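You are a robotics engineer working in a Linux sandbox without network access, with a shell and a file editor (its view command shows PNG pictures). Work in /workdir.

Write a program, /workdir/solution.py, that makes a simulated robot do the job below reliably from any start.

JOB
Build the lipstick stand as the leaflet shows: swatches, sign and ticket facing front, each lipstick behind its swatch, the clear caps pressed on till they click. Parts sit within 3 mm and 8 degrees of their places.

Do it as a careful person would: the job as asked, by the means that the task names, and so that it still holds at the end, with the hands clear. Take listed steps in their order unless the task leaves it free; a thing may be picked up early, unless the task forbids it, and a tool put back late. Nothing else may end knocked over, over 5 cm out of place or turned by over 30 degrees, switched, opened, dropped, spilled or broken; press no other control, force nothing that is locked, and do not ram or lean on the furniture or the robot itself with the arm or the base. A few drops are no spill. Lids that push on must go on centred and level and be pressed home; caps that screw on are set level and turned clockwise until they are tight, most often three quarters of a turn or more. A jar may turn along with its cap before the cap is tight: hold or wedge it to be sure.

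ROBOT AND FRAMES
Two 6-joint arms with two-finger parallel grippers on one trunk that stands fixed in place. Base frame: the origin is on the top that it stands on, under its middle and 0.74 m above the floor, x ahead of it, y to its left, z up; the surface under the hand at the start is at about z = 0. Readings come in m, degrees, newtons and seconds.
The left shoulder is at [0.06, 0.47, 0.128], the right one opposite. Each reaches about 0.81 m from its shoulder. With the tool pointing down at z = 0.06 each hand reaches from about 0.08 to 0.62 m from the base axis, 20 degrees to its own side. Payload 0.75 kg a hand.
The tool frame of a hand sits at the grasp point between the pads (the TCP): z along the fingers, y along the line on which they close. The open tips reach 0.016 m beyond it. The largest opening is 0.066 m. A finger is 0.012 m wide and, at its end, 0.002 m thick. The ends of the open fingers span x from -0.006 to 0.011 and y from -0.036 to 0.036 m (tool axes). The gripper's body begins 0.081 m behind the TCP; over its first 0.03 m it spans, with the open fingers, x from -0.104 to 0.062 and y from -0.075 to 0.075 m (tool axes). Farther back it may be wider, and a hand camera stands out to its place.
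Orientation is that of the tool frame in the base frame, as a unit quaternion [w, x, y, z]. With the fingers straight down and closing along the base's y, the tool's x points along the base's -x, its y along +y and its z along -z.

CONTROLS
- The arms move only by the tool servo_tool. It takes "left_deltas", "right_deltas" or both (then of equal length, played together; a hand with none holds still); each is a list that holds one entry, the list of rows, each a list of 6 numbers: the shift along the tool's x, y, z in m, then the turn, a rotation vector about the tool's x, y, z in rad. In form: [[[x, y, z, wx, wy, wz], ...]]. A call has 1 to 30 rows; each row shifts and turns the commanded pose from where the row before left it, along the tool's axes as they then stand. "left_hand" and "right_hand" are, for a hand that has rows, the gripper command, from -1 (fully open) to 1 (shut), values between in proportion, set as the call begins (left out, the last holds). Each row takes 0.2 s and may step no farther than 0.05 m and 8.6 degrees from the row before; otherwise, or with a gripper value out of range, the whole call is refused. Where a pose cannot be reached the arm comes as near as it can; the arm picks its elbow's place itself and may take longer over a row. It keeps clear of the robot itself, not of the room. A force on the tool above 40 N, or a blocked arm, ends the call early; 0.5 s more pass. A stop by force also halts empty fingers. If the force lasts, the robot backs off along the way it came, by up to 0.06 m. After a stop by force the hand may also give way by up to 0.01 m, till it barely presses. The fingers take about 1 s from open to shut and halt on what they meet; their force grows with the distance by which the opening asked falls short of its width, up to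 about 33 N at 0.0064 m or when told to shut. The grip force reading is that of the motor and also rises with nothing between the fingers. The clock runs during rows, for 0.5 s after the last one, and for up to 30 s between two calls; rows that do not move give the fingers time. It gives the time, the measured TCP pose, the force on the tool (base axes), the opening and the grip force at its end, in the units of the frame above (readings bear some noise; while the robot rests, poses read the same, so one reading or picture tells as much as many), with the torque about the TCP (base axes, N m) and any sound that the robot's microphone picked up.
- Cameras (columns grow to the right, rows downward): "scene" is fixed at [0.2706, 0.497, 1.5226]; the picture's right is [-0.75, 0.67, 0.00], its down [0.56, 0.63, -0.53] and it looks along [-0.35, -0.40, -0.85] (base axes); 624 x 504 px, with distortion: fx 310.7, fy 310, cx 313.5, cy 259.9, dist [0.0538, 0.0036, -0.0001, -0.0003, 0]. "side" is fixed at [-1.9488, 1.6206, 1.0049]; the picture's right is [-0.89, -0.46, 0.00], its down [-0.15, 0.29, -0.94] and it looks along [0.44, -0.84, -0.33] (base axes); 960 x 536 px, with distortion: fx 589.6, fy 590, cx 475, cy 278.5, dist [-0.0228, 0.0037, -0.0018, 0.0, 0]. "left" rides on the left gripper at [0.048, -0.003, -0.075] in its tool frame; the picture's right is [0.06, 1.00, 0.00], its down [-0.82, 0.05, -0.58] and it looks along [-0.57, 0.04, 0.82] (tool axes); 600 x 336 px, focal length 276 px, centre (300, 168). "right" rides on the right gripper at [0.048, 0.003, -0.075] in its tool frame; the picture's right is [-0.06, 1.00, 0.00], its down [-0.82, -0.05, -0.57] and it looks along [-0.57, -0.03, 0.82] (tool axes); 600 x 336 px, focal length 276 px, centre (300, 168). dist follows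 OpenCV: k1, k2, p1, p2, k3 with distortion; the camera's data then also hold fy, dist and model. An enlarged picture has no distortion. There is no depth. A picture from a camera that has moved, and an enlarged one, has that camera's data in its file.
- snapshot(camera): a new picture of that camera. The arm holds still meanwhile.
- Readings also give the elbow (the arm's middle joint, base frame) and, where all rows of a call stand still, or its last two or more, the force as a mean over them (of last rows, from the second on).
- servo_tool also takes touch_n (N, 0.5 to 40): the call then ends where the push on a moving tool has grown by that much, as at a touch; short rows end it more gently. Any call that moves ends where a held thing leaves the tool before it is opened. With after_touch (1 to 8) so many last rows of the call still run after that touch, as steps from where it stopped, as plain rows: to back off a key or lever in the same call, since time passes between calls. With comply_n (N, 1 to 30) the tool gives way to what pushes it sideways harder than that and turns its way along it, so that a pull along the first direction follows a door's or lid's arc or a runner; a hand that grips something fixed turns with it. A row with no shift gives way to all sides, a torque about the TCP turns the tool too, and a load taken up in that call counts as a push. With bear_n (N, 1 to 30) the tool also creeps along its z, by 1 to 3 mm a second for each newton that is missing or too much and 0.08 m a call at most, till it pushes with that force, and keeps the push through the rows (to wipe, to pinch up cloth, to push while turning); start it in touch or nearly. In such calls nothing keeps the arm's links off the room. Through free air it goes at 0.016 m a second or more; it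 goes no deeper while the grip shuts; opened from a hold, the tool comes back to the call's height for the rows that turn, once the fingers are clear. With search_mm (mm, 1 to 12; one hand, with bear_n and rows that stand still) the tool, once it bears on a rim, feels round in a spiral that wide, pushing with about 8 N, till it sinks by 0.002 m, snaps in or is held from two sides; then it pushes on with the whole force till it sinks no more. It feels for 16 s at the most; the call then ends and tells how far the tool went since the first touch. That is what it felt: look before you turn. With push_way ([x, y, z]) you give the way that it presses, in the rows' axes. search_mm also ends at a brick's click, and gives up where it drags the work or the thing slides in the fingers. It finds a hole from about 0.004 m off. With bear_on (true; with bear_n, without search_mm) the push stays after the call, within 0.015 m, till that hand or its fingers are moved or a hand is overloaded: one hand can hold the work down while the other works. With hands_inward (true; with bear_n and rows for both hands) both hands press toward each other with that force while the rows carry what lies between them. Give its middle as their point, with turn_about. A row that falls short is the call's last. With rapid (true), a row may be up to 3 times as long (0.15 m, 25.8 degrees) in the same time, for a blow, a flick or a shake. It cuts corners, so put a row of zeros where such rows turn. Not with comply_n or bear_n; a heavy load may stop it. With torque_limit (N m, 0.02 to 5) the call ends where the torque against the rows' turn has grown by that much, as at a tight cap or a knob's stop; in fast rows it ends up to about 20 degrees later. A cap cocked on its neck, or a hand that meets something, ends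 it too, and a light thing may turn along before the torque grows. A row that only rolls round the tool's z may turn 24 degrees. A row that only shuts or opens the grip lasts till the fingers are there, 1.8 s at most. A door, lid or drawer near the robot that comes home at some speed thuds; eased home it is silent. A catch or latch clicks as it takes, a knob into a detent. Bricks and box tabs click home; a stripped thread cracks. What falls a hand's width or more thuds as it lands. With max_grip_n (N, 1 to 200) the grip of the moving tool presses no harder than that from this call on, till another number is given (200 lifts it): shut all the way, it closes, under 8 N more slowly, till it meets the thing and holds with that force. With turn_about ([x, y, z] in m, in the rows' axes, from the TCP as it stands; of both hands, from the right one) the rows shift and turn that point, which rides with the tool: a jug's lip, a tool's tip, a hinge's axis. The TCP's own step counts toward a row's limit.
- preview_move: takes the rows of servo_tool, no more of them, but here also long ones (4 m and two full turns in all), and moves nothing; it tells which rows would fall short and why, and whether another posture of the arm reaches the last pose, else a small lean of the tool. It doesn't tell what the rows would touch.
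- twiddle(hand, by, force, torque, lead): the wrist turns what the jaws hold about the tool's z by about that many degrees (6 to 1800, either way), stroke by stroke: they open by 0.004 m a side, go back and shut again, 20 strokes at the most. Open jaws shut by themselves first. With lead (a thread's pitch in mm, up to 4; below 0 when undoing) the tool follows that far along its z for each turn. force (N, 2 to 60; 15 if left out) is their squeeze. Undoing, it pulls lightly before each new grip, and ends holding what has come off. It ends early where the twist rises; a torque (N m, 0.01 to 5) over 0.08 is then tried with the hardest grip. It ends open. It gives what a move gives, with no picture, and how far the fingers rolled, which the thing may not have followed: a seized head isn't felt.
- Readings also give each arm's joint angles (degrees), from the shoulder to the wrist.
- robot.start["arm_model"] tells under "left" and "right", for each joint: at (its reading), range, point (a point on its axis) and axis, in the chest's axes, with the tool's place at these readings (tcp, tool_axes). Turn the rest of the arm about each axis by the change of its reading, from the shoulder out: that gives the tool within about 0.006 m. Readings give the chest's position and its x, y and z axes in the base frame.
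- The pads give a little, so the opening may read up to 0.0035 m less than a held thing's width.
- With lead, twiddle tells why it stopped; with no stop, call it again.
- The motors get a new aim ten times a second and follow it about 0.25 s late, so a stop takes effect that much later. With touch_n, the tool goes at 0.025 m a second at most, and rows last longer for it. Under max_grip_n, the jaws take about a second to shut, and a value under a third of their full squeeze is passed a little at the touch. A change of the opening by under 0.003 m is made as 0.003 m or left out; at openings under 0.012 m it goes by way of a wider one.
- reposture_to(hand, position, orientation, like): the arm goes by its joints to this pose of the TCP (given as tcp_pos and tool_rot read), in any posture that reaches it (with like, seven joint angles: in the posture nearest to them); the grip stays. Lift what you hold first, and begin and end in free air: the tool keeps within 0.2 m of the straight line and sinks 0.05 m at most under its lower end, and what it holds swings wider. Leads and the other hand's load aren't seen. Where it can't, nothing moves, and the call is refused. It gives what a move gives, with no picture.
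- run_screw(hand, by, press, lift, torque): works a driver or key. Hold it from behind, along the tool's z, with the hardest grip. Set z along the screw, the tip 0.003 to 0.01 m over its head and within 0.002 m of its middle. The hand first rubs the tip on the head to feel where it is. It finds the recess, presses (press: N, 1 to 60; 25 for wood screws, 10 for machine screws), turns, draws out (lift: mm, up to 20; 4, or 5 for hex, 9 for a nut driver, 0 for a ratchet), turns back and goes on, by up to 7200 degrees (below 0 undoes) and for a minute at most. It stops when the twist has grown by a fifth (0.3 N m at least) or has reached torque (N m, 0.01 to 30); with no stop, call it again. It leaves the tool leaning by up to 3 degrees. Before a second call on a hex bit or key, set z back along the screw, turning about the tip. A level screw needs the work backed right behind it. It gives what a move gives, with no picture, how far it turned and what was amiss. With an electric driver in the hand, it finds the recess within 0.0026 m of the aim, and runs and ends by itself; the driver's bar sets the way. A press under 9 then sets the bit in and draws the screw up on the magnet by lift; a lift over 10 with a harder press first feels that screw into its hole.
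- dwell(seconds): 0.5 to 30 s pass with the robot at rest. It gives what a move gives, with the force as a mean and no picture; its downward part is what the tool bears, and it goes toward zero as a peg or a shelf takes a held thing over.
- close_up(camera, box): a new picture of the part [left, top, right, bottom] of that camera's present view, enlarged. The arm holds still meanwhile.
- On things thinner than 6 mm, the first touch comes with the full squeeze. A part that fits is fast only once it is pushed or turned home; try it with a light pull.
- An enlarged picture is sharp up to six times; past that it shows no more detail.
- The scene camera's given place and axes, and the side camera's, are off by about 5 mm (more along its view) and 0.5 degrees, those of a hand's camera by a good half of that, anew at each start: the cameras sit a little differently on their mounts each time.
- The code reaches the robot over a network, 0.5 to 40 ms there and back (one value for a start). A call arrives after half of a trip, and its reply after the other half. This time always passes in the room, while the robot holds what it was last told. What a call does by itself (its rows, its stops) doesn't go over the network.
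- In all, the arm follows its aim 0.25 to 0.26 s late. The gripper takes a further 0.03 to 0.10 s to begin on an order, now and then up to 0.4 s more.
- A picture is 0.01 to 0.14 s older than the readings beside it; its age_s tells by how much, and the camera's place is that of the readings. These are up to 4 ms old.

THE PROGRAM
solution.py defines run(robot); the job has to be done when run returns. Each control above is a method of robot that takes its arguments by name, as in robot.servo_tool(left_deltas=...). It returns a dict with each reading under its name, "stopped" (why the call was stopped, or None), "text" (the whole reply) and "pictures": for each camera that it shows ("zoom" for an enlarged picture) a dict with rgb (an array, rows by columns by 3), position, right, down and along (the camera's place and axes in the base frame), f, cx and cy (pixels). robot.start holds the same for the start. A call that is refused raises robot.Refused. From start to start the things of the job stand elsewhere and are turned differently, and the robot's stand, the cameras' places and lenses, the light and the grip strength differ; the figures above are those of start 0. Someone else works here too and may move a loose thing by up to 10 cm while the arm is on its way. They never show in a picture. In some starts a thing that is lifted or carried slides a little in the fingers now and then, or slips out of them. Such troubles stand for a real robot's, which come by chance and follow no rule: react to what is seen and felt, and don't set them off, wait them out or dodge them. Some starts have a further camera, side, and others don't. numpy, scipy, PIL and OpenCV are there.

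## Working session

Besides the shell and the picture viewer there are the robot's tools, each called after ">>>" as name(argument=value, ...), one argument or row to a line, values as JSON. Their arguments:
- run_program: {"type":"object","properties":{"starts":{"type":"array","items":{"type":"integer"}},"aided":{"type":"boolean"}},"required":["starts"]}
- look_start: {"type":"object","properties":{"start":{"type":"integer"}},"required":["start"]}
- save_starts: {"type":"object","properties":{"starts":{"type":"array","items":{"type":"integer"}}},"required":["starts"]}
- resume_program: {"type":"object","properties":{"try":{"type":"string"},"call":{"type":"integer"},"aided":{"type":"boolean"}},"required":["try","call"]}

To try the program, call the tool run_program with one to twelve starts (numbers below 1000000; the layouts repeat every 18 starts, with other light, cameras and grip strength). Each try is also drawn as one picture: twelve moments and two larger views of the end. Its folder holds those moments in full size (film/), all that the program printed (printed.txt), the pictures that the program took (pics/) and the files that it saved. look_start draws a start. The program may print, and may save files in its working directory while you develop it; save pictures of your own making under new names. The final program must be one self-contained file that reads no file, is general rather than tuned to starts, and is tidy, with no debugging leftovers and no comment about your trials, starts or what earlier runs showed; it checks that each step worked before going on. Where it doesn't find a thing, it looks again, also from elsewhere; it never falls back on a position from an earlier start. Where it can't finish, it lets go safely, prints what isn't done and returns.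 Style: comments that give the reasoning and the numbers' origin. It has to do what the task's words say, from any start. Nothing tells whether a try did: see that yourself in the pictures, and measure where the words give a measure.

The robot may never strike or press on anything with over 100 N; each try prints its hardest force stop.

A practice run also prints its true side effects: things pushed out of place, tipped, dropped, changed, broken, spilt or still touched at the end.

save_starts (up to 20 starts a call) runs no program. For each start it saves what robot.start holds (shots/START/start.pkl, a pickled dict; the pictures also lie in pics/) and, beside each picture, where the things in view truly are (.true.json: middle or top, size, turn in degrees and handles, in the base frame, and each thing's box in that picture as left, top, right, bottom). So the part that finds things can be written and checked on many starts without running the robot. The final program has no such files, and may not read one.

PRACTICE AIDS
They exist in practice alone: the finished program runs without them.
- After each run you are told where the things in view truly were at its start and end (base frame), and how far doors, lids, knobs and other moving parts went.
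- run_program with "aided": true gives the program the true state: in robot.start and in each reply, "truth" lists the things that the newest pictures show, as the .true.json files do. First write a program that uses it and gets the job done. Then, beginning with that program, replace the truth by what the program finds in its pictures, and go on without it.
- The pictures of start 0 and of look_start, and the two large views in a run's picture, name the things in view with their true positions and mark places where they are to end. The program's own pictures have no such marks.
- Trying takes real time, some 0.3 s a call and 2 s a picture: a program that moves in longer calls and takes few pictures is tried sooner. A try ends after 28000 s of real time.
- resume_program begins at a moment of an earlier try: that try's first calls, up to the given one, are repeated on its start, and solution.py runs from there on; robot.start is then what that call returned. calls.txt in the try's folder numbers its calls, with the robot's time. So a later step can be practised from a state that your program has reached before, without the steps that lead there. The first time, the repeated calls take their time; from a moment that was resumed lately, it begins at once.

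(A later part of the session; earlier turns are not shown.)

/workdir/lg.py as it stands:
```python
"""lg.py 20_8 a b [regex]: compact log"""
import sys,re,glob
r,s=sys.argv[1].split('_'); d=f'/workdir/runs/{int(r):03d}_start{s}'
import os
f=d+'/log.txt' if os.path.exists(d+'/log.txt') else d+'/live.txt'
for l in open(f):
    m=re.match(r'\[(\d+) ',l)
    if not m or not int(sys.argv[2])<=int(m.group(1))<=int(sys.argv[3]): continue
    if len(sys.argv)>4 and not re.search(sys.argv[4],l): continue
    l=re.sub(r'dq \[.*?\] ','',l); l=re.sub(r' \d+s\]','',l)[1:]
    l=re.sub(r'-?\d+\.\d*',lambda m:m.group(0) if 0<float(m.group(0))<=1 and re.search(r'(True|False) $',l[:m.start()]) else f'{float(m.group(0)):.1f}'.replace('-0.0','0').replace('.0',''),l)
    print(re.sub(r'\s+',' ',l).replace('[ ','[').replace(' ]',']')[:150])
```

View /workdir/tmp/m.png

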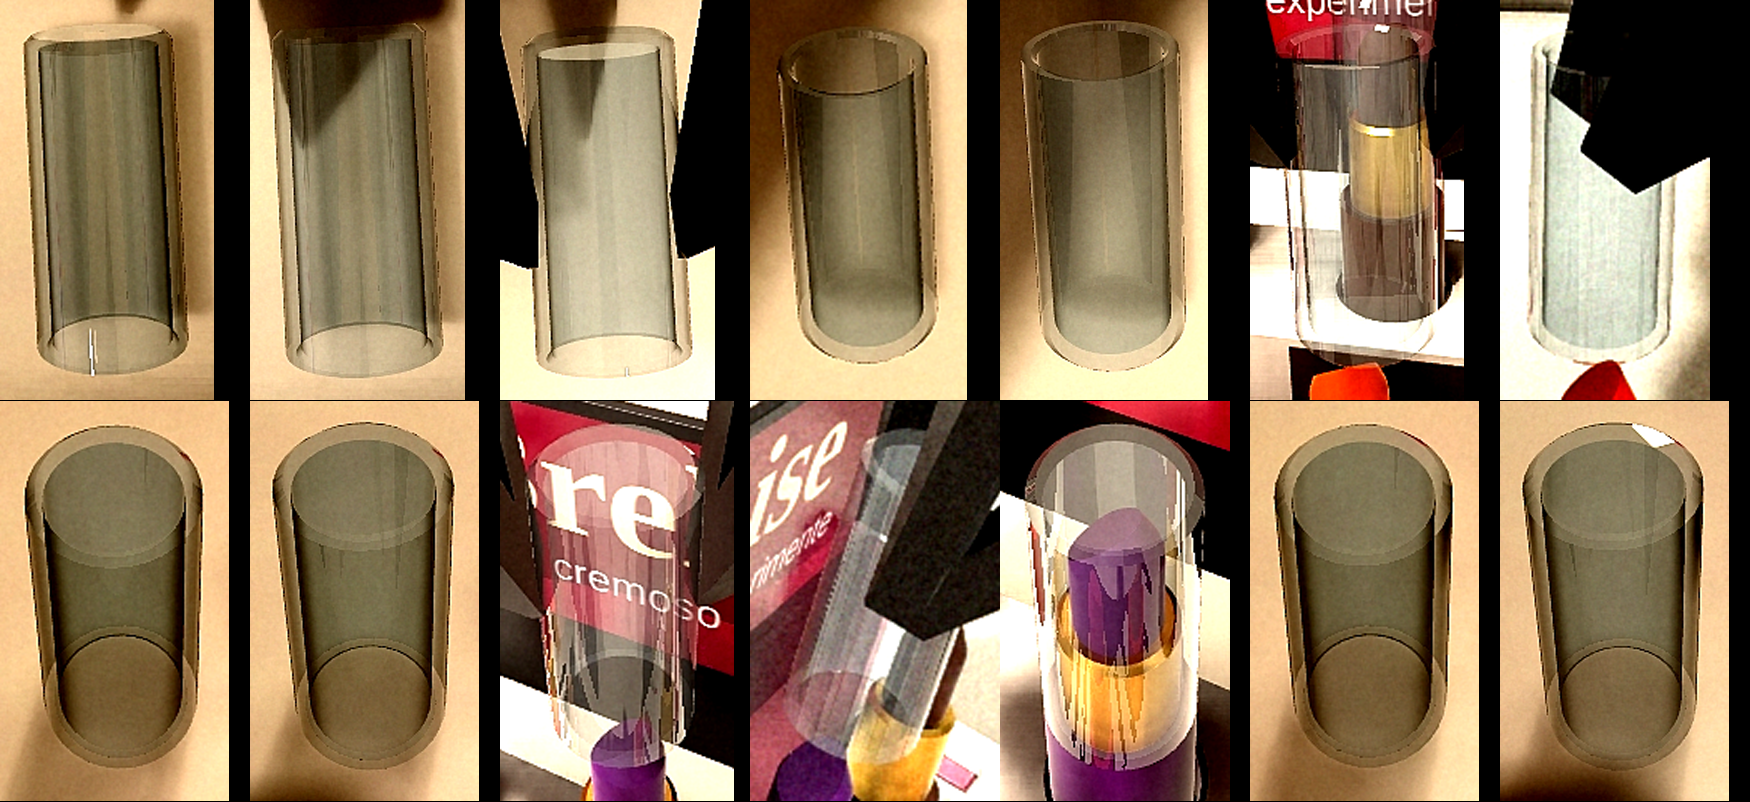

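```bash
cd /workdir && for s in 57 75; do n=$(grep "STEP 16" runs/036_start$s/log.txt | sed 's/^\[\([0-9]*\).*/\1/'); python lg.py 36_$s $n $((n+45)) "track right.* cap|read" | cut -c1-60 | head -6; done; grep -n "read cap" runs/033_start3/log.txt runs/036_start57/log.txt runs/036_start75/log.txt | cut -c1-100 | tail -30 | awk '{print $1,$2,$NF}' | tr '\n' ';'; python lg.py 33_3 440 475 "fit cap"; python lg.py 33_3 651 670 "track right.* cap"; ls runs/033_start3/p04[5-7]*
```

```text
808 track right f=671 cap True 0.89 n=99 z=0.4 [0 0.1 0.1 -0
812 track right f=694 cap True 0.88 n=147 z=1.4 [-0.1 -0.4 0
814 track right f=592 cap True 0.76 n=146 z=0.9 [0 -0.1 -0.1
823 track right f=447 cap True 0.88 n=104 z=1 [-0.3 -0.2 -0.
833 track right f=535 cap True 0.82 n=147 z=0.8 [0.8 -0.9 -0
837 track right f=562 cap True 0.80 n=148 z=1.1 [-0.4 0 -0.1
667 track right f=686 cap True 0.96 n=95 z=0.7 [0.2 0.5 0.2 
672 track right f=700 cap True 0.91 n=146 z=2.1 [0 0.7 0 -1.
674 track right f=609 cap True 0.90 n=144 z=0.7 [-0.1 0 0.1 
680 track right f=472 cap True 0.96 n=105 z=1.2 [-0.9 0 -0.1
690 track right f=544 cap True 0.82 n=146 z=0.5 [0.6 0.4 0 -
693 track right f=586 cap True 0.82 n=146 z=0.7 [-0.1 0 -0.2
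runs/033_start3/log.txt:593:[472 831s] -0->-0;runs/033_start3/log.txt:594:[472 831s] -1->-1;runs/033_start3/log.txt:595:[472 831s] -0->-0;runs/033_start3/log.txt:596:[472 831s] -0->-0;runs/033_start3/log.txt:597:[472 831s] -1->-1;runs/033_start3/log.txt:598:[472 831s] 127->127;runs/036_start57/log.txt:658:[533 941s] 1->1;runs/036_start57/log.txt:659:[533 941s] 1->1;runs/036_start57/log.txt:660:[533 941s] 1->1;runs/036_start57/log.txt:661:[533 941s] -1->-1;runs/036_start57/log.txt:662:[533 941s] -0->-0;runs/036_start57/log.txt:663:[533 941s] 1->1;runs/036_start57/log.txt:888:[764 1294s] -54->-54;runs/036_start75/log.txt:577:[452 836s] 1->1;runs/036_start75/log.txt:578:[452 836s] 0->0;runs/036_start75/log.txt:579:[452 836s] -0->-0;runs/036_start75/log.txt:580:[452 836s] 0->0;runs/036_start75/log.txt:581:[452 836s] 1->1;runs/036_start75/log.txt:582:[452 836s] -52->-52;654 track right f=613 cap True 0.95 n=146 z=0.5 [0 -0.1 0.6 0 0.1 0] 
657 track right f=553 cap True 0.82 n=148 z=0.6 [0 0 0.2 -0.1 0.1 0] 
664 track right f=419 cap True 0.91 n=115 z=1.6 [4.1 0.8 -0.7 0.1 -3.1 0.1] 
runs/033_start3/p0450.pkl
runs/033_start3/p0462.pkl
runs/033_start3/p0468.pkl
runs/033_start3/p0472.pkl
runs/033_start3/p0477.pkl
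runs/033_start3/p0479.pkl
```

```bash
cd /workdir && ls && wc -l src/*.py
```

```text
a1.py
a2.py
a3.py
a4.py
a5.py
build.py
dev.py
devwrap.py
ed.py
explore.py
f1.py
f2.py
f3.py
f4.py
f5.py
f6.py
kin.py
lg.py
mo.py
mont.py
old
pics
r1.py
r2.py
r3.py
runs
shots
sim1.py
solution.py
src
start0
sv.py
t.py
tmp
tools.py
v1.py
v2.py
v3.py
v4.py
v5.py
x0.py
x1.py
x10.py
x2.py
x3.py
x4.py
x5.py
x6.py
x7.py
x8.py
x9.py
   164 src/a_base.py
   284 src/b_shapes.py
   372 src/c_filter.py
   348 src/d_motion.py
   159 src/e_cell.py
   372 src/f_find.py
   539 src/g_job.py
  2238 total
```

```bash
cd /workdir && cat src/g_job.py | head -420
```

```text
# ----------------------------------------------------------------------------------------------
# How each kind of part is held and seated
# ----------------------------------------------------------------------------------------------
class Grip:
    """A way to hold a part: the pinched point, the heading of the hand (0 closes along the part's
    y, with the camera toward -x) and a tilt about the closing line that lowers the camera's side."""

    def __init__(self, point, yaw, tilt, width, cost):
        self.tool = pose(np.array(point) * MM, turn(2, yaw) @ turn(1, -tilt) @ DOWN) @ pose(-PINCH)
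        self.width, self.cost = width * MM, cost


def grips(points, yaws, tilts, width, best_tilt=0, cost=0.0):
    return [Grip(point, yaw, tilt, width, cost + abs(tilt - best_tilt) / 60 + 0.1 * k)
            for k, point in enumerate(points) for yaw in yaws for tilt in tilts]


class Kind:
    """In millimetres: tips are the points that enter the seat first, gates the heights over the seat
    at which they can catch on a rim, and play how far they may be off. A round part may be held at
    any spin about its axis; just to move it, it may also be held by its waist from any side."""

    def __init__(self, grips_, tips, gates, play, waist=None):
        self.grips, self.tips, self.play = grips_, np.array(tips, float) * MM, play * MM
        self.gates, self.clear = np.array(gates) * MM, gates[0] * MM
        self.spins = pose(R=turn(2, np.arange(0, 360, 15) if waist else np.zeros(1)))
        tilts = [*range(-120, 1, 15), *range(75, 121, 15)] if waist else []
        self.other_grips = grips([(0, 0, waist)], (0,), tilts, grips_[0].width / MM)


STEEP, BOTH_ENDS, FOOT = range(-45, 46, 15), [(-PANEL_X, 0, 0), (PANEL_X, 0, 0)], [(0, 0, 0)]
KINDS = {
    PANEL: Kind(grips([(0, 42, 101)], (0, 180), STEEP, 26) + grips([(0, 49, 101)], (90, -90), STEEP, 6, cost=0.2),
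                [(0, -40, -14), (0, 40, -14)], [14], 0.45),
    BAR: Kind(grips([(0, 0, 10)], (0, 180), range(-30, 31, 10), 38)  # off its middle only past an obstacle
              + grips([(x, 0, 10) for x in (20, -20, 40, -40)], (0, 180), (-20, 0, 20), 38, cost=0.8),
              BOTH_ENDS, [14.5], 0.85),
    SIGN: Kind(grips([(0, 0, 75)], (0, 180), STEEP, 3), BOTH_ENDS, [30, 20, 10], 0.7),
    LIPSTICK: Kind(grips([(0, 0, 24)], (0,), range(10, 71, 10), 20, 30), FOOT, [16 - HOLE_FLOOR], 1.0, 22),
    CAP: Kind(grips([(0, 0, 30)], (0,), range(0, 71, 10), 21, 20), FOOT, [68 - COLLAR, 48 - COLLAR], 0.5, 23),
    TICKET: Kind(grips([(0, 0, 31)], (0, 180), STEEP, 3), [(-35, 0, 0), (35, 0, 0)], [TICKET_DEPTH], 0.5),
    CUP: Kind(grips([(0, 0, 31)], (0,), range(0, 71, 10), 35.6, 20), FOOT, [CUP_DEPTH], 0.7, 21),
}
CHAMFER = 0.8 * MM  # every mouth has one, and it draws a part in from that much farther off
CAP_FORCES = range(4, 29, 4)  # newtons; a push fit takes 5 to 25, and the robot stops at 40 with its friction


class Seat:
    """Where a part belongs: at a point of one host, or between the same points of two."""

    def __init__(self, name, shape, hosts, point, fits=lambda part: True):
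        self.name, self.shape, self.hosts, self.point, self.fits = name, shape, hosts, np.array(point) * MM, fits
        self.kind, self.part, self.entered = KINDS[shape], None, False

    def pose(self):
        depth = self.kind.gates[-1] * UP  # a host that leans has to be met at its mouth
        mouths = [place(host.pose(), self.point + depth) for host in self.hosts]
        across = mouths[1] - mouths[0] if len(mouths) == 2 else self.hosts[0].pose()[:3, 0]
        return pose(np.mean(mouths, 0) - depth, turn(2, np.degrees(np.arctan2(across[1], across[0]))))

    def error(self):
        """Sideways offset, height and lean (degrees) of the part's tips against the seat."""
        M = inv(self.pose()) @ self.part.pose()
        off = place(M, self.kind.tips) - self.kind.tips
        return norm(off[:, :2], axis=1).max(), off[:, 2].max(), lean(M)

    def is_down(self):
        """A part that has caught on a rim stands as high as that gate."""
        return self.error()[1] < min(4 * MM, 0.65 * self.kind.gates[-1])

    def is_right(self):
        """The job allows 3 mm and 8 degrees."""
        aside, height, tilt = self.error()
        return self.is_down() and max(aside, -height) < 3 * MM and tilt < 7

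    def suppose(self, plinth):
        """Starts the part's estimate afresh, as sitting here."""
        self.part.put(inv(plinth.pose()) @ self.pose(), spread(1, 1.5), plinth)

    def ends(self):
        """The tips that go to each host, and how much their place against it is in doubt."""
        ends = np.split(place(self.part.pose(), self.kind.tips), len(self.hosts))
        return ends, np.array([doubt(host.filter.between(self.part, host), end) for host, end in zip(self.hosts, ends)])

    def pin(self):
        """Tells the filter that the tips rest on the seat's floor, within the play."""
        for host, tip in zip(itertools.cycle(self.hosts), self.kind.tips):
            at, due = place(self.part.pose(), tip), place(host.pose(), self.point + tip * (len(self.hosts) == 1))
            H = point_motion(self.part.motion() - host.motion(), [at])[0]
            host.filter.observe(H, due - at, [self.kind.play, self.kind.play, 0.3 * MM])


# ----------------------------------------------------------------------------------------------
# Taking a part and seating it
# ----------------------------------------------------------------------------------------------
LOOK_BACK = 60 * MM  # this far back along the fingers, the camera sees the whole part above their tips
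OPEN_TO_TAKE, OPEN_TO_LEAVE = np.array([18, 8]) * MM, 10 * MM  # beyond its width; less next to a neighbour
LIFT = 42 * MM  # which takes any part out of the rack or its seat


def backed(M, distance):
    return M @ pose(-distance * UP)


class Handler(Finder):
    def __init__(self, robot):
        super().__init__(robot)
        self.tried_grips = []

    # -- choosing a grip -----------------------------------------------------------------------
    def ease(self, arm, tools, lift, widths, ignore, slack=0):
        """How easily each of an array of poses is entered along the fingers and left upward, at the best
        of those openings. Slack eases the bounds by so many degrees and millimetres."""
        ways = np.stack([tools, backed(tools, 25 * MM), backed(tools, LOOK_BACK), raised(tools, lift)], -3)
        Q = arm.joints_for(ways)
        room = joint_room(Q).min(-1)
        near, score = room > -slack, np.full(room.shape, -np.inf)
        if near.any():
            entry, ignore = Q[near][:, :3].reshape(-1, 6), [arm.other, GUARD, *ignore]
            tests = [arm.clearance(entry, width, np.zeros((0, 3)), ignore) for width in np.atleast_1d(widths)]
            gap = np.max([np.where(heights > 0, gaps, -1).reshape(-1, 3).min(1) for gaps, heights in tests], 0)
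            fine = 1.5 * np.tanh(room[near] / 15) + 1.5 * np.tanh(gap / (7 * MM)) - np.abs(Q[near][:, 0, 3]) / 200
            score[near] = np.where(gap > (1.5 - slack) * MM, fine, -np.inf)
        return score

    def ease_at_seat(self, arm, seat, tool, width, ignore=(), slack=0):
        """For each spin of a part that has the tool at that pose in its own frame."""
        return self.ease(arm, seat.pose() @ seat.kind.spins @ tool, seat.kind.clear + 15 * MM, width + OPEN_TO_LEAVE,
                         [seat.part or arm, *ignore], slack)

    def ways(self, seat, poses, ignore=(), slack=0):
        """Each arm and grip that can fill a seat, and how easily from each of those poses at each spin."""
        for arm, grip in itertools.product(self.arms, seat.kind.grips):
            put = self.ease_at_seat(arm, seat, grip.tool, grip.width, ignore, slack).max() - grip.cost
            if put > -np.inf:
                tools = poses[:, None] @ seat.kind.spins @ grip.tool
                yield arm, grip, put + self.ease(arm, tools, LIFT, grip.width + OPEN_TO_TAKE, ignore, slack)

    def best_allowed(self, options):
        """The best of some scored ways to take a part that the robot allows; those tried before count less."""
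        options = [(score - 0.5 * self.tried_grips.count(way[:3]), way) for score, *way in options if score > -np.inf]
        for _, way in sorted(options, key=lambda option: -option[0])[:80]:
            part, arm, grip, spin = way[:4]
            if arm.may(part.pose() @ spin @ grip.tool):
                return way
        return None

    def choose(self, parts, seat, ignore=(), slack=0):
        """The part, arm, grip and spin that are easiest both where the part is and at its seat, if any do."""
        ways = self.ways(seat, np.array([part.pose() for part in parts]), ignore, slack)
        return self.best_allowed((score, part, arm, grip, spin) for arm, grip, scores in ways
                                 for part, by_spin in zip(parts, scores)
                                 for spin, score in zip(seat.kind.spins, by_spin))

    def havens(self, part, resting, seat):
        """Some poses on the free table for a part that rests in that way, and how easily it would go
        on from each to its seat, if that is given."""
        free = spots(WORK_AREA, 0.02)
        free = free[(self.room(free) > 50 * MM) & (self.rack.distance(free) > 50 * MM)]
        poses = pose(self.rng.choice(free, 80), turn(2, self.rng.uniform(0, 360, 80))) @ resting
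        onward = np.full(len(poses), -np.inf if seat else 0.0)
        for _, _, scores in self.ways(seat, poses, [part]) if seat else ():
            onward = np.maximum(onward, scores.max(1))
        best = np.argsort(-onward)[:15]
        return poses[best], onward[best]

    def move_aside(self, part, seat=None):
        """Sets a round part down at a better place; False if no hand can."""
        kind, options = KINDS[part.shape], []
        rests, onward = map(np.concatenate, zip(*(self.havens(part, rest, seat) for rest, _ in part.stock.rests)))
        rests = rests[:, None] @ kind.spins
        for arm, grip in itertools.product(self.arms, kind.grips + kind.other_grips):
            take = self.ease(arm, part.pose() @ kind.spins @ grip.tool, LIFT, grip.width + OPEN_TO_TAKE, [])
            if take.max() > -np.inf:
                leave = onward[:, None] + self.ease(arm, rests @ grip.tool, LIFT, grip.width + OPEN_TO_LEAVE, [part])
                rest = rests.reshape(-1, 4, 4)[leave.argmax()]
                options += [(score + leave.max(), part, arm, grip, spin, rest) for spin, score in zip(kind.spins, take)]
        way = self.best_allowed(options)
        if way:
            self.take(*way[:4])
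            self.set_down(way[1], way[4])
        return bool(way)

    def make_way(self, part, seat):
        """For a part that no hand can take straight to its seat, moves a small neighbour that is in
        the way, or else the part itself; False if neither can be done."""
        small = [other for other in self.loose() if KINDS.get(other.shape) and KINDS[other.shape].other_grips]
        for other in sorted(small, key=lambda one: norm((one.pose() - part.pose())[:3, 3]))[:4]:
            if other is not part and self.choose([part], seat, [other]) and self.move_aside(other):
                return True
        return part in small and self.move_aside(part, seat)

    # -- taking and leaving --------------------------------------------------------------------
    def confirm(self, arm, part):
        """Measures a part with that hand's camera."""
        if part not in self.examine(arm, [part], place(part.pose(), part.shape.corners)):
            raise Gone(part)

    def take(self, part, arm, grip, spin):
        tips = PINCH + np.outer((-0.5, 0.5), (0, grip.width, 0))
        self.tried_grips.append([part, arm, grip])
        part.hand_to(part.parent, spin)

        def tool():
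            return part.pose() @ grip.tool

        arm.claim([tool(), backed(tool(), LOOK_BACK), raised(tool(), LIFT)])
        arm.grip(max(grip.width + OPEN_TO_TAKE, key=lambda width: self.ease(arm, tool()[None], LIFT, width, [], 9)))
        arm.travel(arm.joints_for(backed(tool(), LOOK_BACK)))
        self.confirm(arm, part)
        arm.slide(backed(tool(), 25 * MM))
        arm.settle(arm.joints_for(backed(tool(), 25 * MM)), tips, 1.5 * MM)
        self.confirm(arm, part)
        arm.slide(tool(), pace=6 * MM)
        arm.settle(arm.joints_for(tool()), tips, 0.7 * MM)
        arm.grip(0)
        if not max(-4.5 * MM, -0.7 * grip.width) < arm.width - grip.width < 2 * MM:  # the pads give 3.5 mm
            raise Gone(part)
        part.taken_from = part.pose()
        part.hand_to(arm)
        part.loosen(spread((0.7, 1, 0.7), 1.2), arm.pose() @ pose(PINCH))
        arm.held, arm.held_width, part.sunk, self.clicked = part, arm.width, -1.0, False
        arm.slide(raised(arm.pose(), LIFT), free=False, pace=6 * MM)

    def let_go(self, arm, parent):
        """Takes the push off, opens and backs away along the fingers."""
        part, arm.held = arm.held, None
        part.hand_to(parent)
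        part.loosen(spread(0.7, 1))
        with contextlib.suppress(Stuck):  # the robot stops the first move after a part has slipped out
            arm.play_aims([arm.aim_for(arm.q)])
        arm.grip(arm.held_width + OPEN_TO_LEAVE + MM)
        arm.slide(backed(arm.pose(), LOOK_BACK))

    def set_down(self, arm, M):
        """Leaves the held part at that pose on the table."""
        part = arm.held
        arm.claim([M @ inv(part.local)])
        arm.travel(arm.joints_for(raised(M, LIFT) @ inv(part.local)))
        self.examine(arm, [part], place(part.pose(), part.shape.corners))
        arm.slide(raised(M, 6 * MM) @ inv(part.local), pace=6 * MM)
        arm.slide(raised(M, -1.5 * MM) @ inv(part.local), free=False, pace=2.5 * MM)
        self.let_go(arm, None)
        part.put(M, spread(1.5, 1))

    # -- seating -------------------------------------------------------------------------------
    def inspect(self, arm, seat):
        """Fits a seat's part and hosts to a picture of that hand; returns those that were made out."""
        return self.examine(arm, [*seat.hosts, seat.part], place(seat.part.pose(), seat.shape.corners))

    def observe(self, arm, seat, tried):
        """The same, from where a free hand best sees the end of the part that is most in doubt."""
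        ends, doubts = seat.ends()
        for k in np.argsort(-doubts):
            corners = MM * np.array(list(itertools.product((-15, 15), (-15, 15), (-20, 35))))
            focus = (ends[k][:, None] + corners).reshape(-1, 3)
            if arm.travel_to_any(self.best_views(arm, seat.part, seat.hosts[k], ends[k], focus, tried)):
                tried.append(arm.camera.pose()[:3, 3])
                return self.examine(arm, [*seat.hosts, seat.part], focus)
        return set()

    def align(self, arm, seat, tried, least):
        """Looks from the holding hand, then at least so often from the other, till part and seat are
        known against each other to under a third of what the mouth takes."""
        made_out = self.inspect(arm, seat)
        for looks in range(3):
            if (looks >= least and seat.ends()[1].max() < (seat.kind.play + CHAMFER) / 3.5
                    and made_out >= {seat.part, *seat.hosts} and not seat.part.missed):
                break
            made_out |= self.observe(arm.other, seat, tried)
        if made_out.isdisjoint(seat.hosts):
            raise Gone(self.plinth)
        if seat.part not in made_out or seat.part.missed:
            self.set_down(arm, seat.part.taken_from)
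            raise Gone(seat.part)

    def peck(self, arm, mouth, free):
        """Dips the tips from just over a pose to just under it; False if they land on a rim there."""
        kind = KINDS[arm.held.shape]
        tips = place(arm.held.local, kind.tips)
        tip = tips.mean(0)
        level = place(mouth, tip)[2]
        hover = arm.swung(arm.joints_for(mouth), tip, level + 3 * MM)
        arm.slide(arm.pose(hover), free, pace=4 * MM)
        arm.settle(hover, tips, 0.5 * kind.play, free)
        for dip in (3.5 * MM, 6 * MM):
            arm.follow(np.linspace(arm.q, arm.swung(arm.q, tip, level - dip), 4)[1:], free=False)
            if place(arm.pose(), tip)[2] < level - 2.2 * MM:
                return True
        arm.follow([arm.swung(arm.q, tip, level + 5 * MM)], free=False, primed=True)
        return False

    def enter(self, arm, seat, tool):
        """Passes the gates one by one, after a miss trying a little to either side, and goes down."""
        kind = seat.kind
        for gate in kind.gates:
            free = gate == kind.clear or seat.shape is CAP  # a cap has 2.5 mm round the lipstick's bullet
            aside = unit(np.r_[self.rng.standard_normal(2), 0]) * (kind.play + CHAMFER) * 0.7
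            if not any(self.peck(arm, pose(side * aside) @ tool(gate), free) for side in (0, 1, -1)):
                return False
        arm.slide(tool(-MM), free=False, pace=2.5 * MM)
        if seat.shape is not CAP:
            arm.press(seat.part.local[:3, 3], [3])
            self.inspect(arm, seat)
            if not seat.is_down():  # the holding hand sees little of some parts
                self.observe(arm.other, seat, [])
        return seat.is_down()

    def click(self, arm, point):
        """Presses ever harder till a click is heard. A cap goes down 1 mm for that; if the hand sinks
        much farther, it is sliding off the cap, and False is returned."""
        start = place(arm.pose(), point)[2]

        def slid():
            return place(arm.pose(), point)[2] < start - 4 * MM

        with contextlib.suppress(Stuck):  # the robot's own limit on force may end it first
            arm.press(point, CAP_FORCES, lambda: self.clicked or slid())
        return not slid()

    def put(self, arm, seat):
        part, kind, tried = seat.part, seat.kind, []
        held_as, scores = part.local, self.ease_at_seat(arm, seat, inv(part.local), arm.width, slack=5)
        if scores.max() == -np.inf:
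            self.set_down(arm, part.taken_from)
            raise Stuck(f"the {part.name} can't be seated as it is held")

        def tool(height):
            return raised(seat.pose(), height) @ kind.spins[scores.argmax()] @ inv(part.local)

        arm.other.clear_view()
        front = pose(-12 * MM * seat.pose()[:3, 1] * (part.shape is BAR))  # lets the camera see the pegs
        arm.claim([tool(0), tool(kind.clear + 20 * MM)])
        arm.travel(arm.joints_for(front @ tool(kind.clear + 20 * MM)))
        for attempt in range(4):
            arm.slide(front @ tool(kind.clear + 8 * MM))
            self.align(arm, seat, tried, min(attempt, 1))
            if lean(inv(held_as) @ part.local) > 10:
                raise Stuck(f"the {part.name} has turned in the fingers")
            arm.claim([tool(0), backed(tool(0), LOOK_BACK)])
            seat.entered = self.enter(arm, seat, tool) or self.clicked
            for host in seat.hosts:  # every touch may have shifted them a little
                self.unsettle(host, 0.3)
            if seat.entered:
                held_fast = part.shape is not CAP or self.click(arm, part.local[:3, 3])
                self.let_go(arm, self.plinth)
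                return None if held_fast else seat.suppose(self.plinth)
            self.unsettle(part, 0.3)
            rise = np.clip(kind.clear + 8 * MM - seat.error()[1], 5 * MM, 60 * MM)
            arm.slide(raised(arm.pose(), rise), free=False, pace=5 * MM)
        raise Stuck(f"the {part.name} doesn't go into its place")

    def push_home(self, seat):
        """Presses a cap that slid in the fingers before it clicked, now with the shut fingertips on its top."""
        cap, tip = seat.part, MM * np.array([6, 0, 16])
        holds = np.vstack([seat.kind.spins @ pose(CAP.bounds[1] * UP, turn(1, -tilt) @ DOWN) @ pose(-tip)
                           for tilt in range(0, 41, 10)])
        scores = {arm: self.ease(arm, cap.pose() @ holds, LIFT, 0, [cap]) for arm in self.arms}
        arm = max(scores, key=lambda one: scores[one].max())

        def tool(height):
            return raised(cap.pose(), height) @ holds[scores[arm].argmax()]

        arm.claim([tool(0), tool(LIFT)])
        arm.grip(0)
        arm.travel(arm.joints_for(tool(30 * MM)))
        self.inspect(arm, seat)
        arm.slide(tool(5 * MM), pace=5 * MM)
        arm.settle(arm.joints_for(tool(5 * MM)), [tip], MM)
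        arm.slide(tool(-MM), free=False, pace=2.5 * MM)
        self.click(arm, tip)
        arm.slide(raised(arm.pose(), LIFT), free=False, pace=5 * MM)
        if not self.clicked:
            raise Stuck("the cap doesn't click")

    def sits(self, seat, arm=None):
        """True if a seat's part is seen to sit right, by that hand from where it is or by either from elsewhere."""
        made_out, tried = self.inspect(arm, seat) if arm else set(), []
        for observer in [*self.free_arms(seat.pose()[:3, 3]) * 2, None]:
            # A clear cap may not show against the sign, but one that went over its lipstick stays there.
            seen = seat.part in made_out or seat.shape is CAP and seat.entered and seat.hosts[0] in made_out
            if observer is None or seen and seat.is_right():
                break
            self.unsettle(seat.part, 1)
            made_out |= self.observe(observer, seat, tried)
        if not seen:
            raise Gone(seat.part)
        return seat.is_right()


# ----------------------------------------------------------------------------------------------
# The job
# ----------------------------------------------------------------------------------------------
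class Builder(Handler):
    def __init__(self, robot):
        super().__init__(robot)
        self.done = []

    def colours(self, shape):
        """All known parts of a shape, with their colours read."""
        parts = [part for part in self.parts if part.shape is shape]
        for part in parts:
            if part.colours is None:
                self.read(part)
        return parts

    def ranked(self, shape, paler):
        """A test for the paler, or the darker, of the two bars or cups."""
        def fits(part):
            return part is (max if paler else min)(self.colours(shape), key=lambda one: one.colours.mean())
        return fits

    def matching(self, swatches, number):
        """A test for the lipstick that goes with one of the swatches. Light and shade change the
        brightness more than the hue, and all six are matched together."""
        def fits(part):
            sticks = self.colours(LIPSTICK)
            gap = swatches[:, None] - np.array([stick.colours[0] for stick in sticks])
            rows, columns = linear_sum_assignment(gap.var(-1) + 0.15 * gap.mean(-1) ** 2)
            return (number, sticks.index(part)) in zip(rows, columns)
```

```bash
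cd /workdir && sed -n 420,540p src/g_job.py
```

```text
            return (number, sticks.index(part)) in zip(rows, columns)
        return fits

    def seats(self):
        """The leaflet's steps. The back row comes before the front row, which would be in its way."""
        plinth, names = [self.plinth], ("left", "middle", "right")
        for side in (1, -1):
            yield Seat(f"{names[side + 1]} panel", PANEL, plinth, (side * PANEL_X, PANEL_Y, PLINTH_TOP))
        panels = [seat.part for seat in self.done[1::-1]]
        yield Seat("pale bar", BAR, panels, LOW_STEP, self.ranked(BAR, True))
        yield Seat("dark bar", BAR, panels, HIGH_STEP, self.ranked(BAR, False))
        bars = [seat.part for seat in self.done[3:1:-1]]
        yield Seat("sign", SIGN, panels, NOTCH)
        swatches = np.vstack([bar.colours for bar in bars])
        holes = list(itertools.product(zip(("back", "front"), bars), zip(names, (-HOLE_PITCH, 0, HOLE_PITCH))))
        for k, ((row, bar), (name, x)) in enumerate(holes):
            yield Seat(f"{row} {name} lipstick", LIPSTICK, [bar], (x, 0, HOLE_FLOOR), self.matching(swatches, k))
        for seat in self.done[5:11]:
            yield Seat(f"cap of the {seat.name}", CAP, [seat.part], (0, 0, COLLAR))
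        yield Seat("ticket", TICKET, plinth, (0, TICKET_Y, PLINTH_TOP - TICKET_DEPTH))
        for name, side in (("white cup", -1), ("grey cup", 1)):
            yield Seat(name, CUP, plinth, (side * CUP_X, CUP_Y, PLINTH_TOP - CUP_DEPTH), self.ranked(CUP, side < 0))

    def fetch(self, seat):
        """Takes the part that belongs in a seat, and returns the arm that has it."""
        if any(part.shape is seat.shape for part in self.missing) and (seat.shape is not CAP or not self.loose(CAP)):
            self.take_stock(WORK_AREA)
        self.colours(seat.shape)
        parts = [seat.part] if seat.part else list(filter(seat.fits, self.loose(seat.shape)))
        if not parts:
            raise Stuck(f"the {seat.name} is nowhere to be seen")
        for _ in range(4):
            choice = self.choose(parts, seat)
            if choice or not any(self.make_way(part, seat) for part in parts):
                break
        choice = choice or self.choose(parts, seat, slack=3)  # at worst a fingertip nudges a neighbour
        if not choice:
            raise Stuck(f"no hand can take the {seat.name} to its place")
        self.take(*choice)
        seat.part, seat.entered = choice[0], False
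        return choice[1]

    def fill(self, seat):
        """One try at a seat, going on from wherever the last one ended."""
        arm = next((arm for arm in self.arms if arm.held), None)
        if arm and arm.held is not seat.part:
            self.set_down(arm, arm.held.taken_from)
            arm = None
        if arm or not (seat.part and seat.part.parent and self.sits(seat)):
            arm = arm or self.fetch(seat)
            self.put(arm, seat)
            if not self.sits(seat, arm):
                raise Stuck(f"the {seat.name} doesn't sit right")
        if seat.shape is CAP and not self.clicked:
            self.push_home(seat)
        seat.pin()

    def recover(self, trouble, seat):
        """Gets the hands into free air and finds out where things are now."""
        lost = trouble.part if isinstance(trouble, Gone) else None
        for arm in self.arms:
            if arm.holds():
                arm.slide(raised(arm.pose(), 25 * MM), free=False, pace=5 * MM)
            elif arm.held:
                lost = arm.held
                self.let_go(arm, None)
                if lost is seat.part and seat.error()[0] < 5 * MM:  # it may have dropped into its place
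                    seat.suppose(self.plinth)
                    lost = None
            elif min(arm.clearance(arm.q[None])) < MARGIN:
                arm.grip(max(arm.width, 30 * MM))
                arm.slide(backed(arm.pose(), 40 * MM), free=False)
        if lost is not None:
            if lost is seat.part:
                seat.part = None
            self.seek(lost)

    def persist(self, action, seat=None):
        """Does a step, recovering from whatever goes wrong, up to eight times."""
        trouble = None
        for _ in range(8):
            try:
                if trouble:
                    self.recover(trouble, seat)
                return action(seat) if seat else action()
            except Stuck as error:
                print(f"Setback at the {seat.name if seat else 'survey'}: {error}.")
                trouble = error
        raise trouble

    def withdraw(self):
        """Sets down what a hand still holds, where it was taken from or else straight below, and parks."""
        for arm in self.arms:
            with contextlib.suppress(Stuck):
                if arm.holds():
                    self.set_down(arm, arm.held.taken_from)
            with contextlib.suppress(Stuck):
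                while arm.holds() and arm.lower(8 * MM):
                    pass
            if arm.held:
                self.let_go(arm, None)
        for arm in self.arms * 2:
            arm.park()


def run(robot):
    builder, doing = Builder(robot), "finding the parts"
    try:
        builder.persist(builder.survey)
        for seat in builder.seats():
            doing = seat.name
            builder.persist(builder.fill, seat)
            builder.done.append(seat)
        print("The stand is built.")
    except Stuck as trouble:
        print(f"Not done: {doing} ({trouble}), nor the leaflet's steps after it.")
    try:
        builder.withdraw()
    except Stuck as trouble:
        print(f"The arms could not withdraw: {trouble}.")
```

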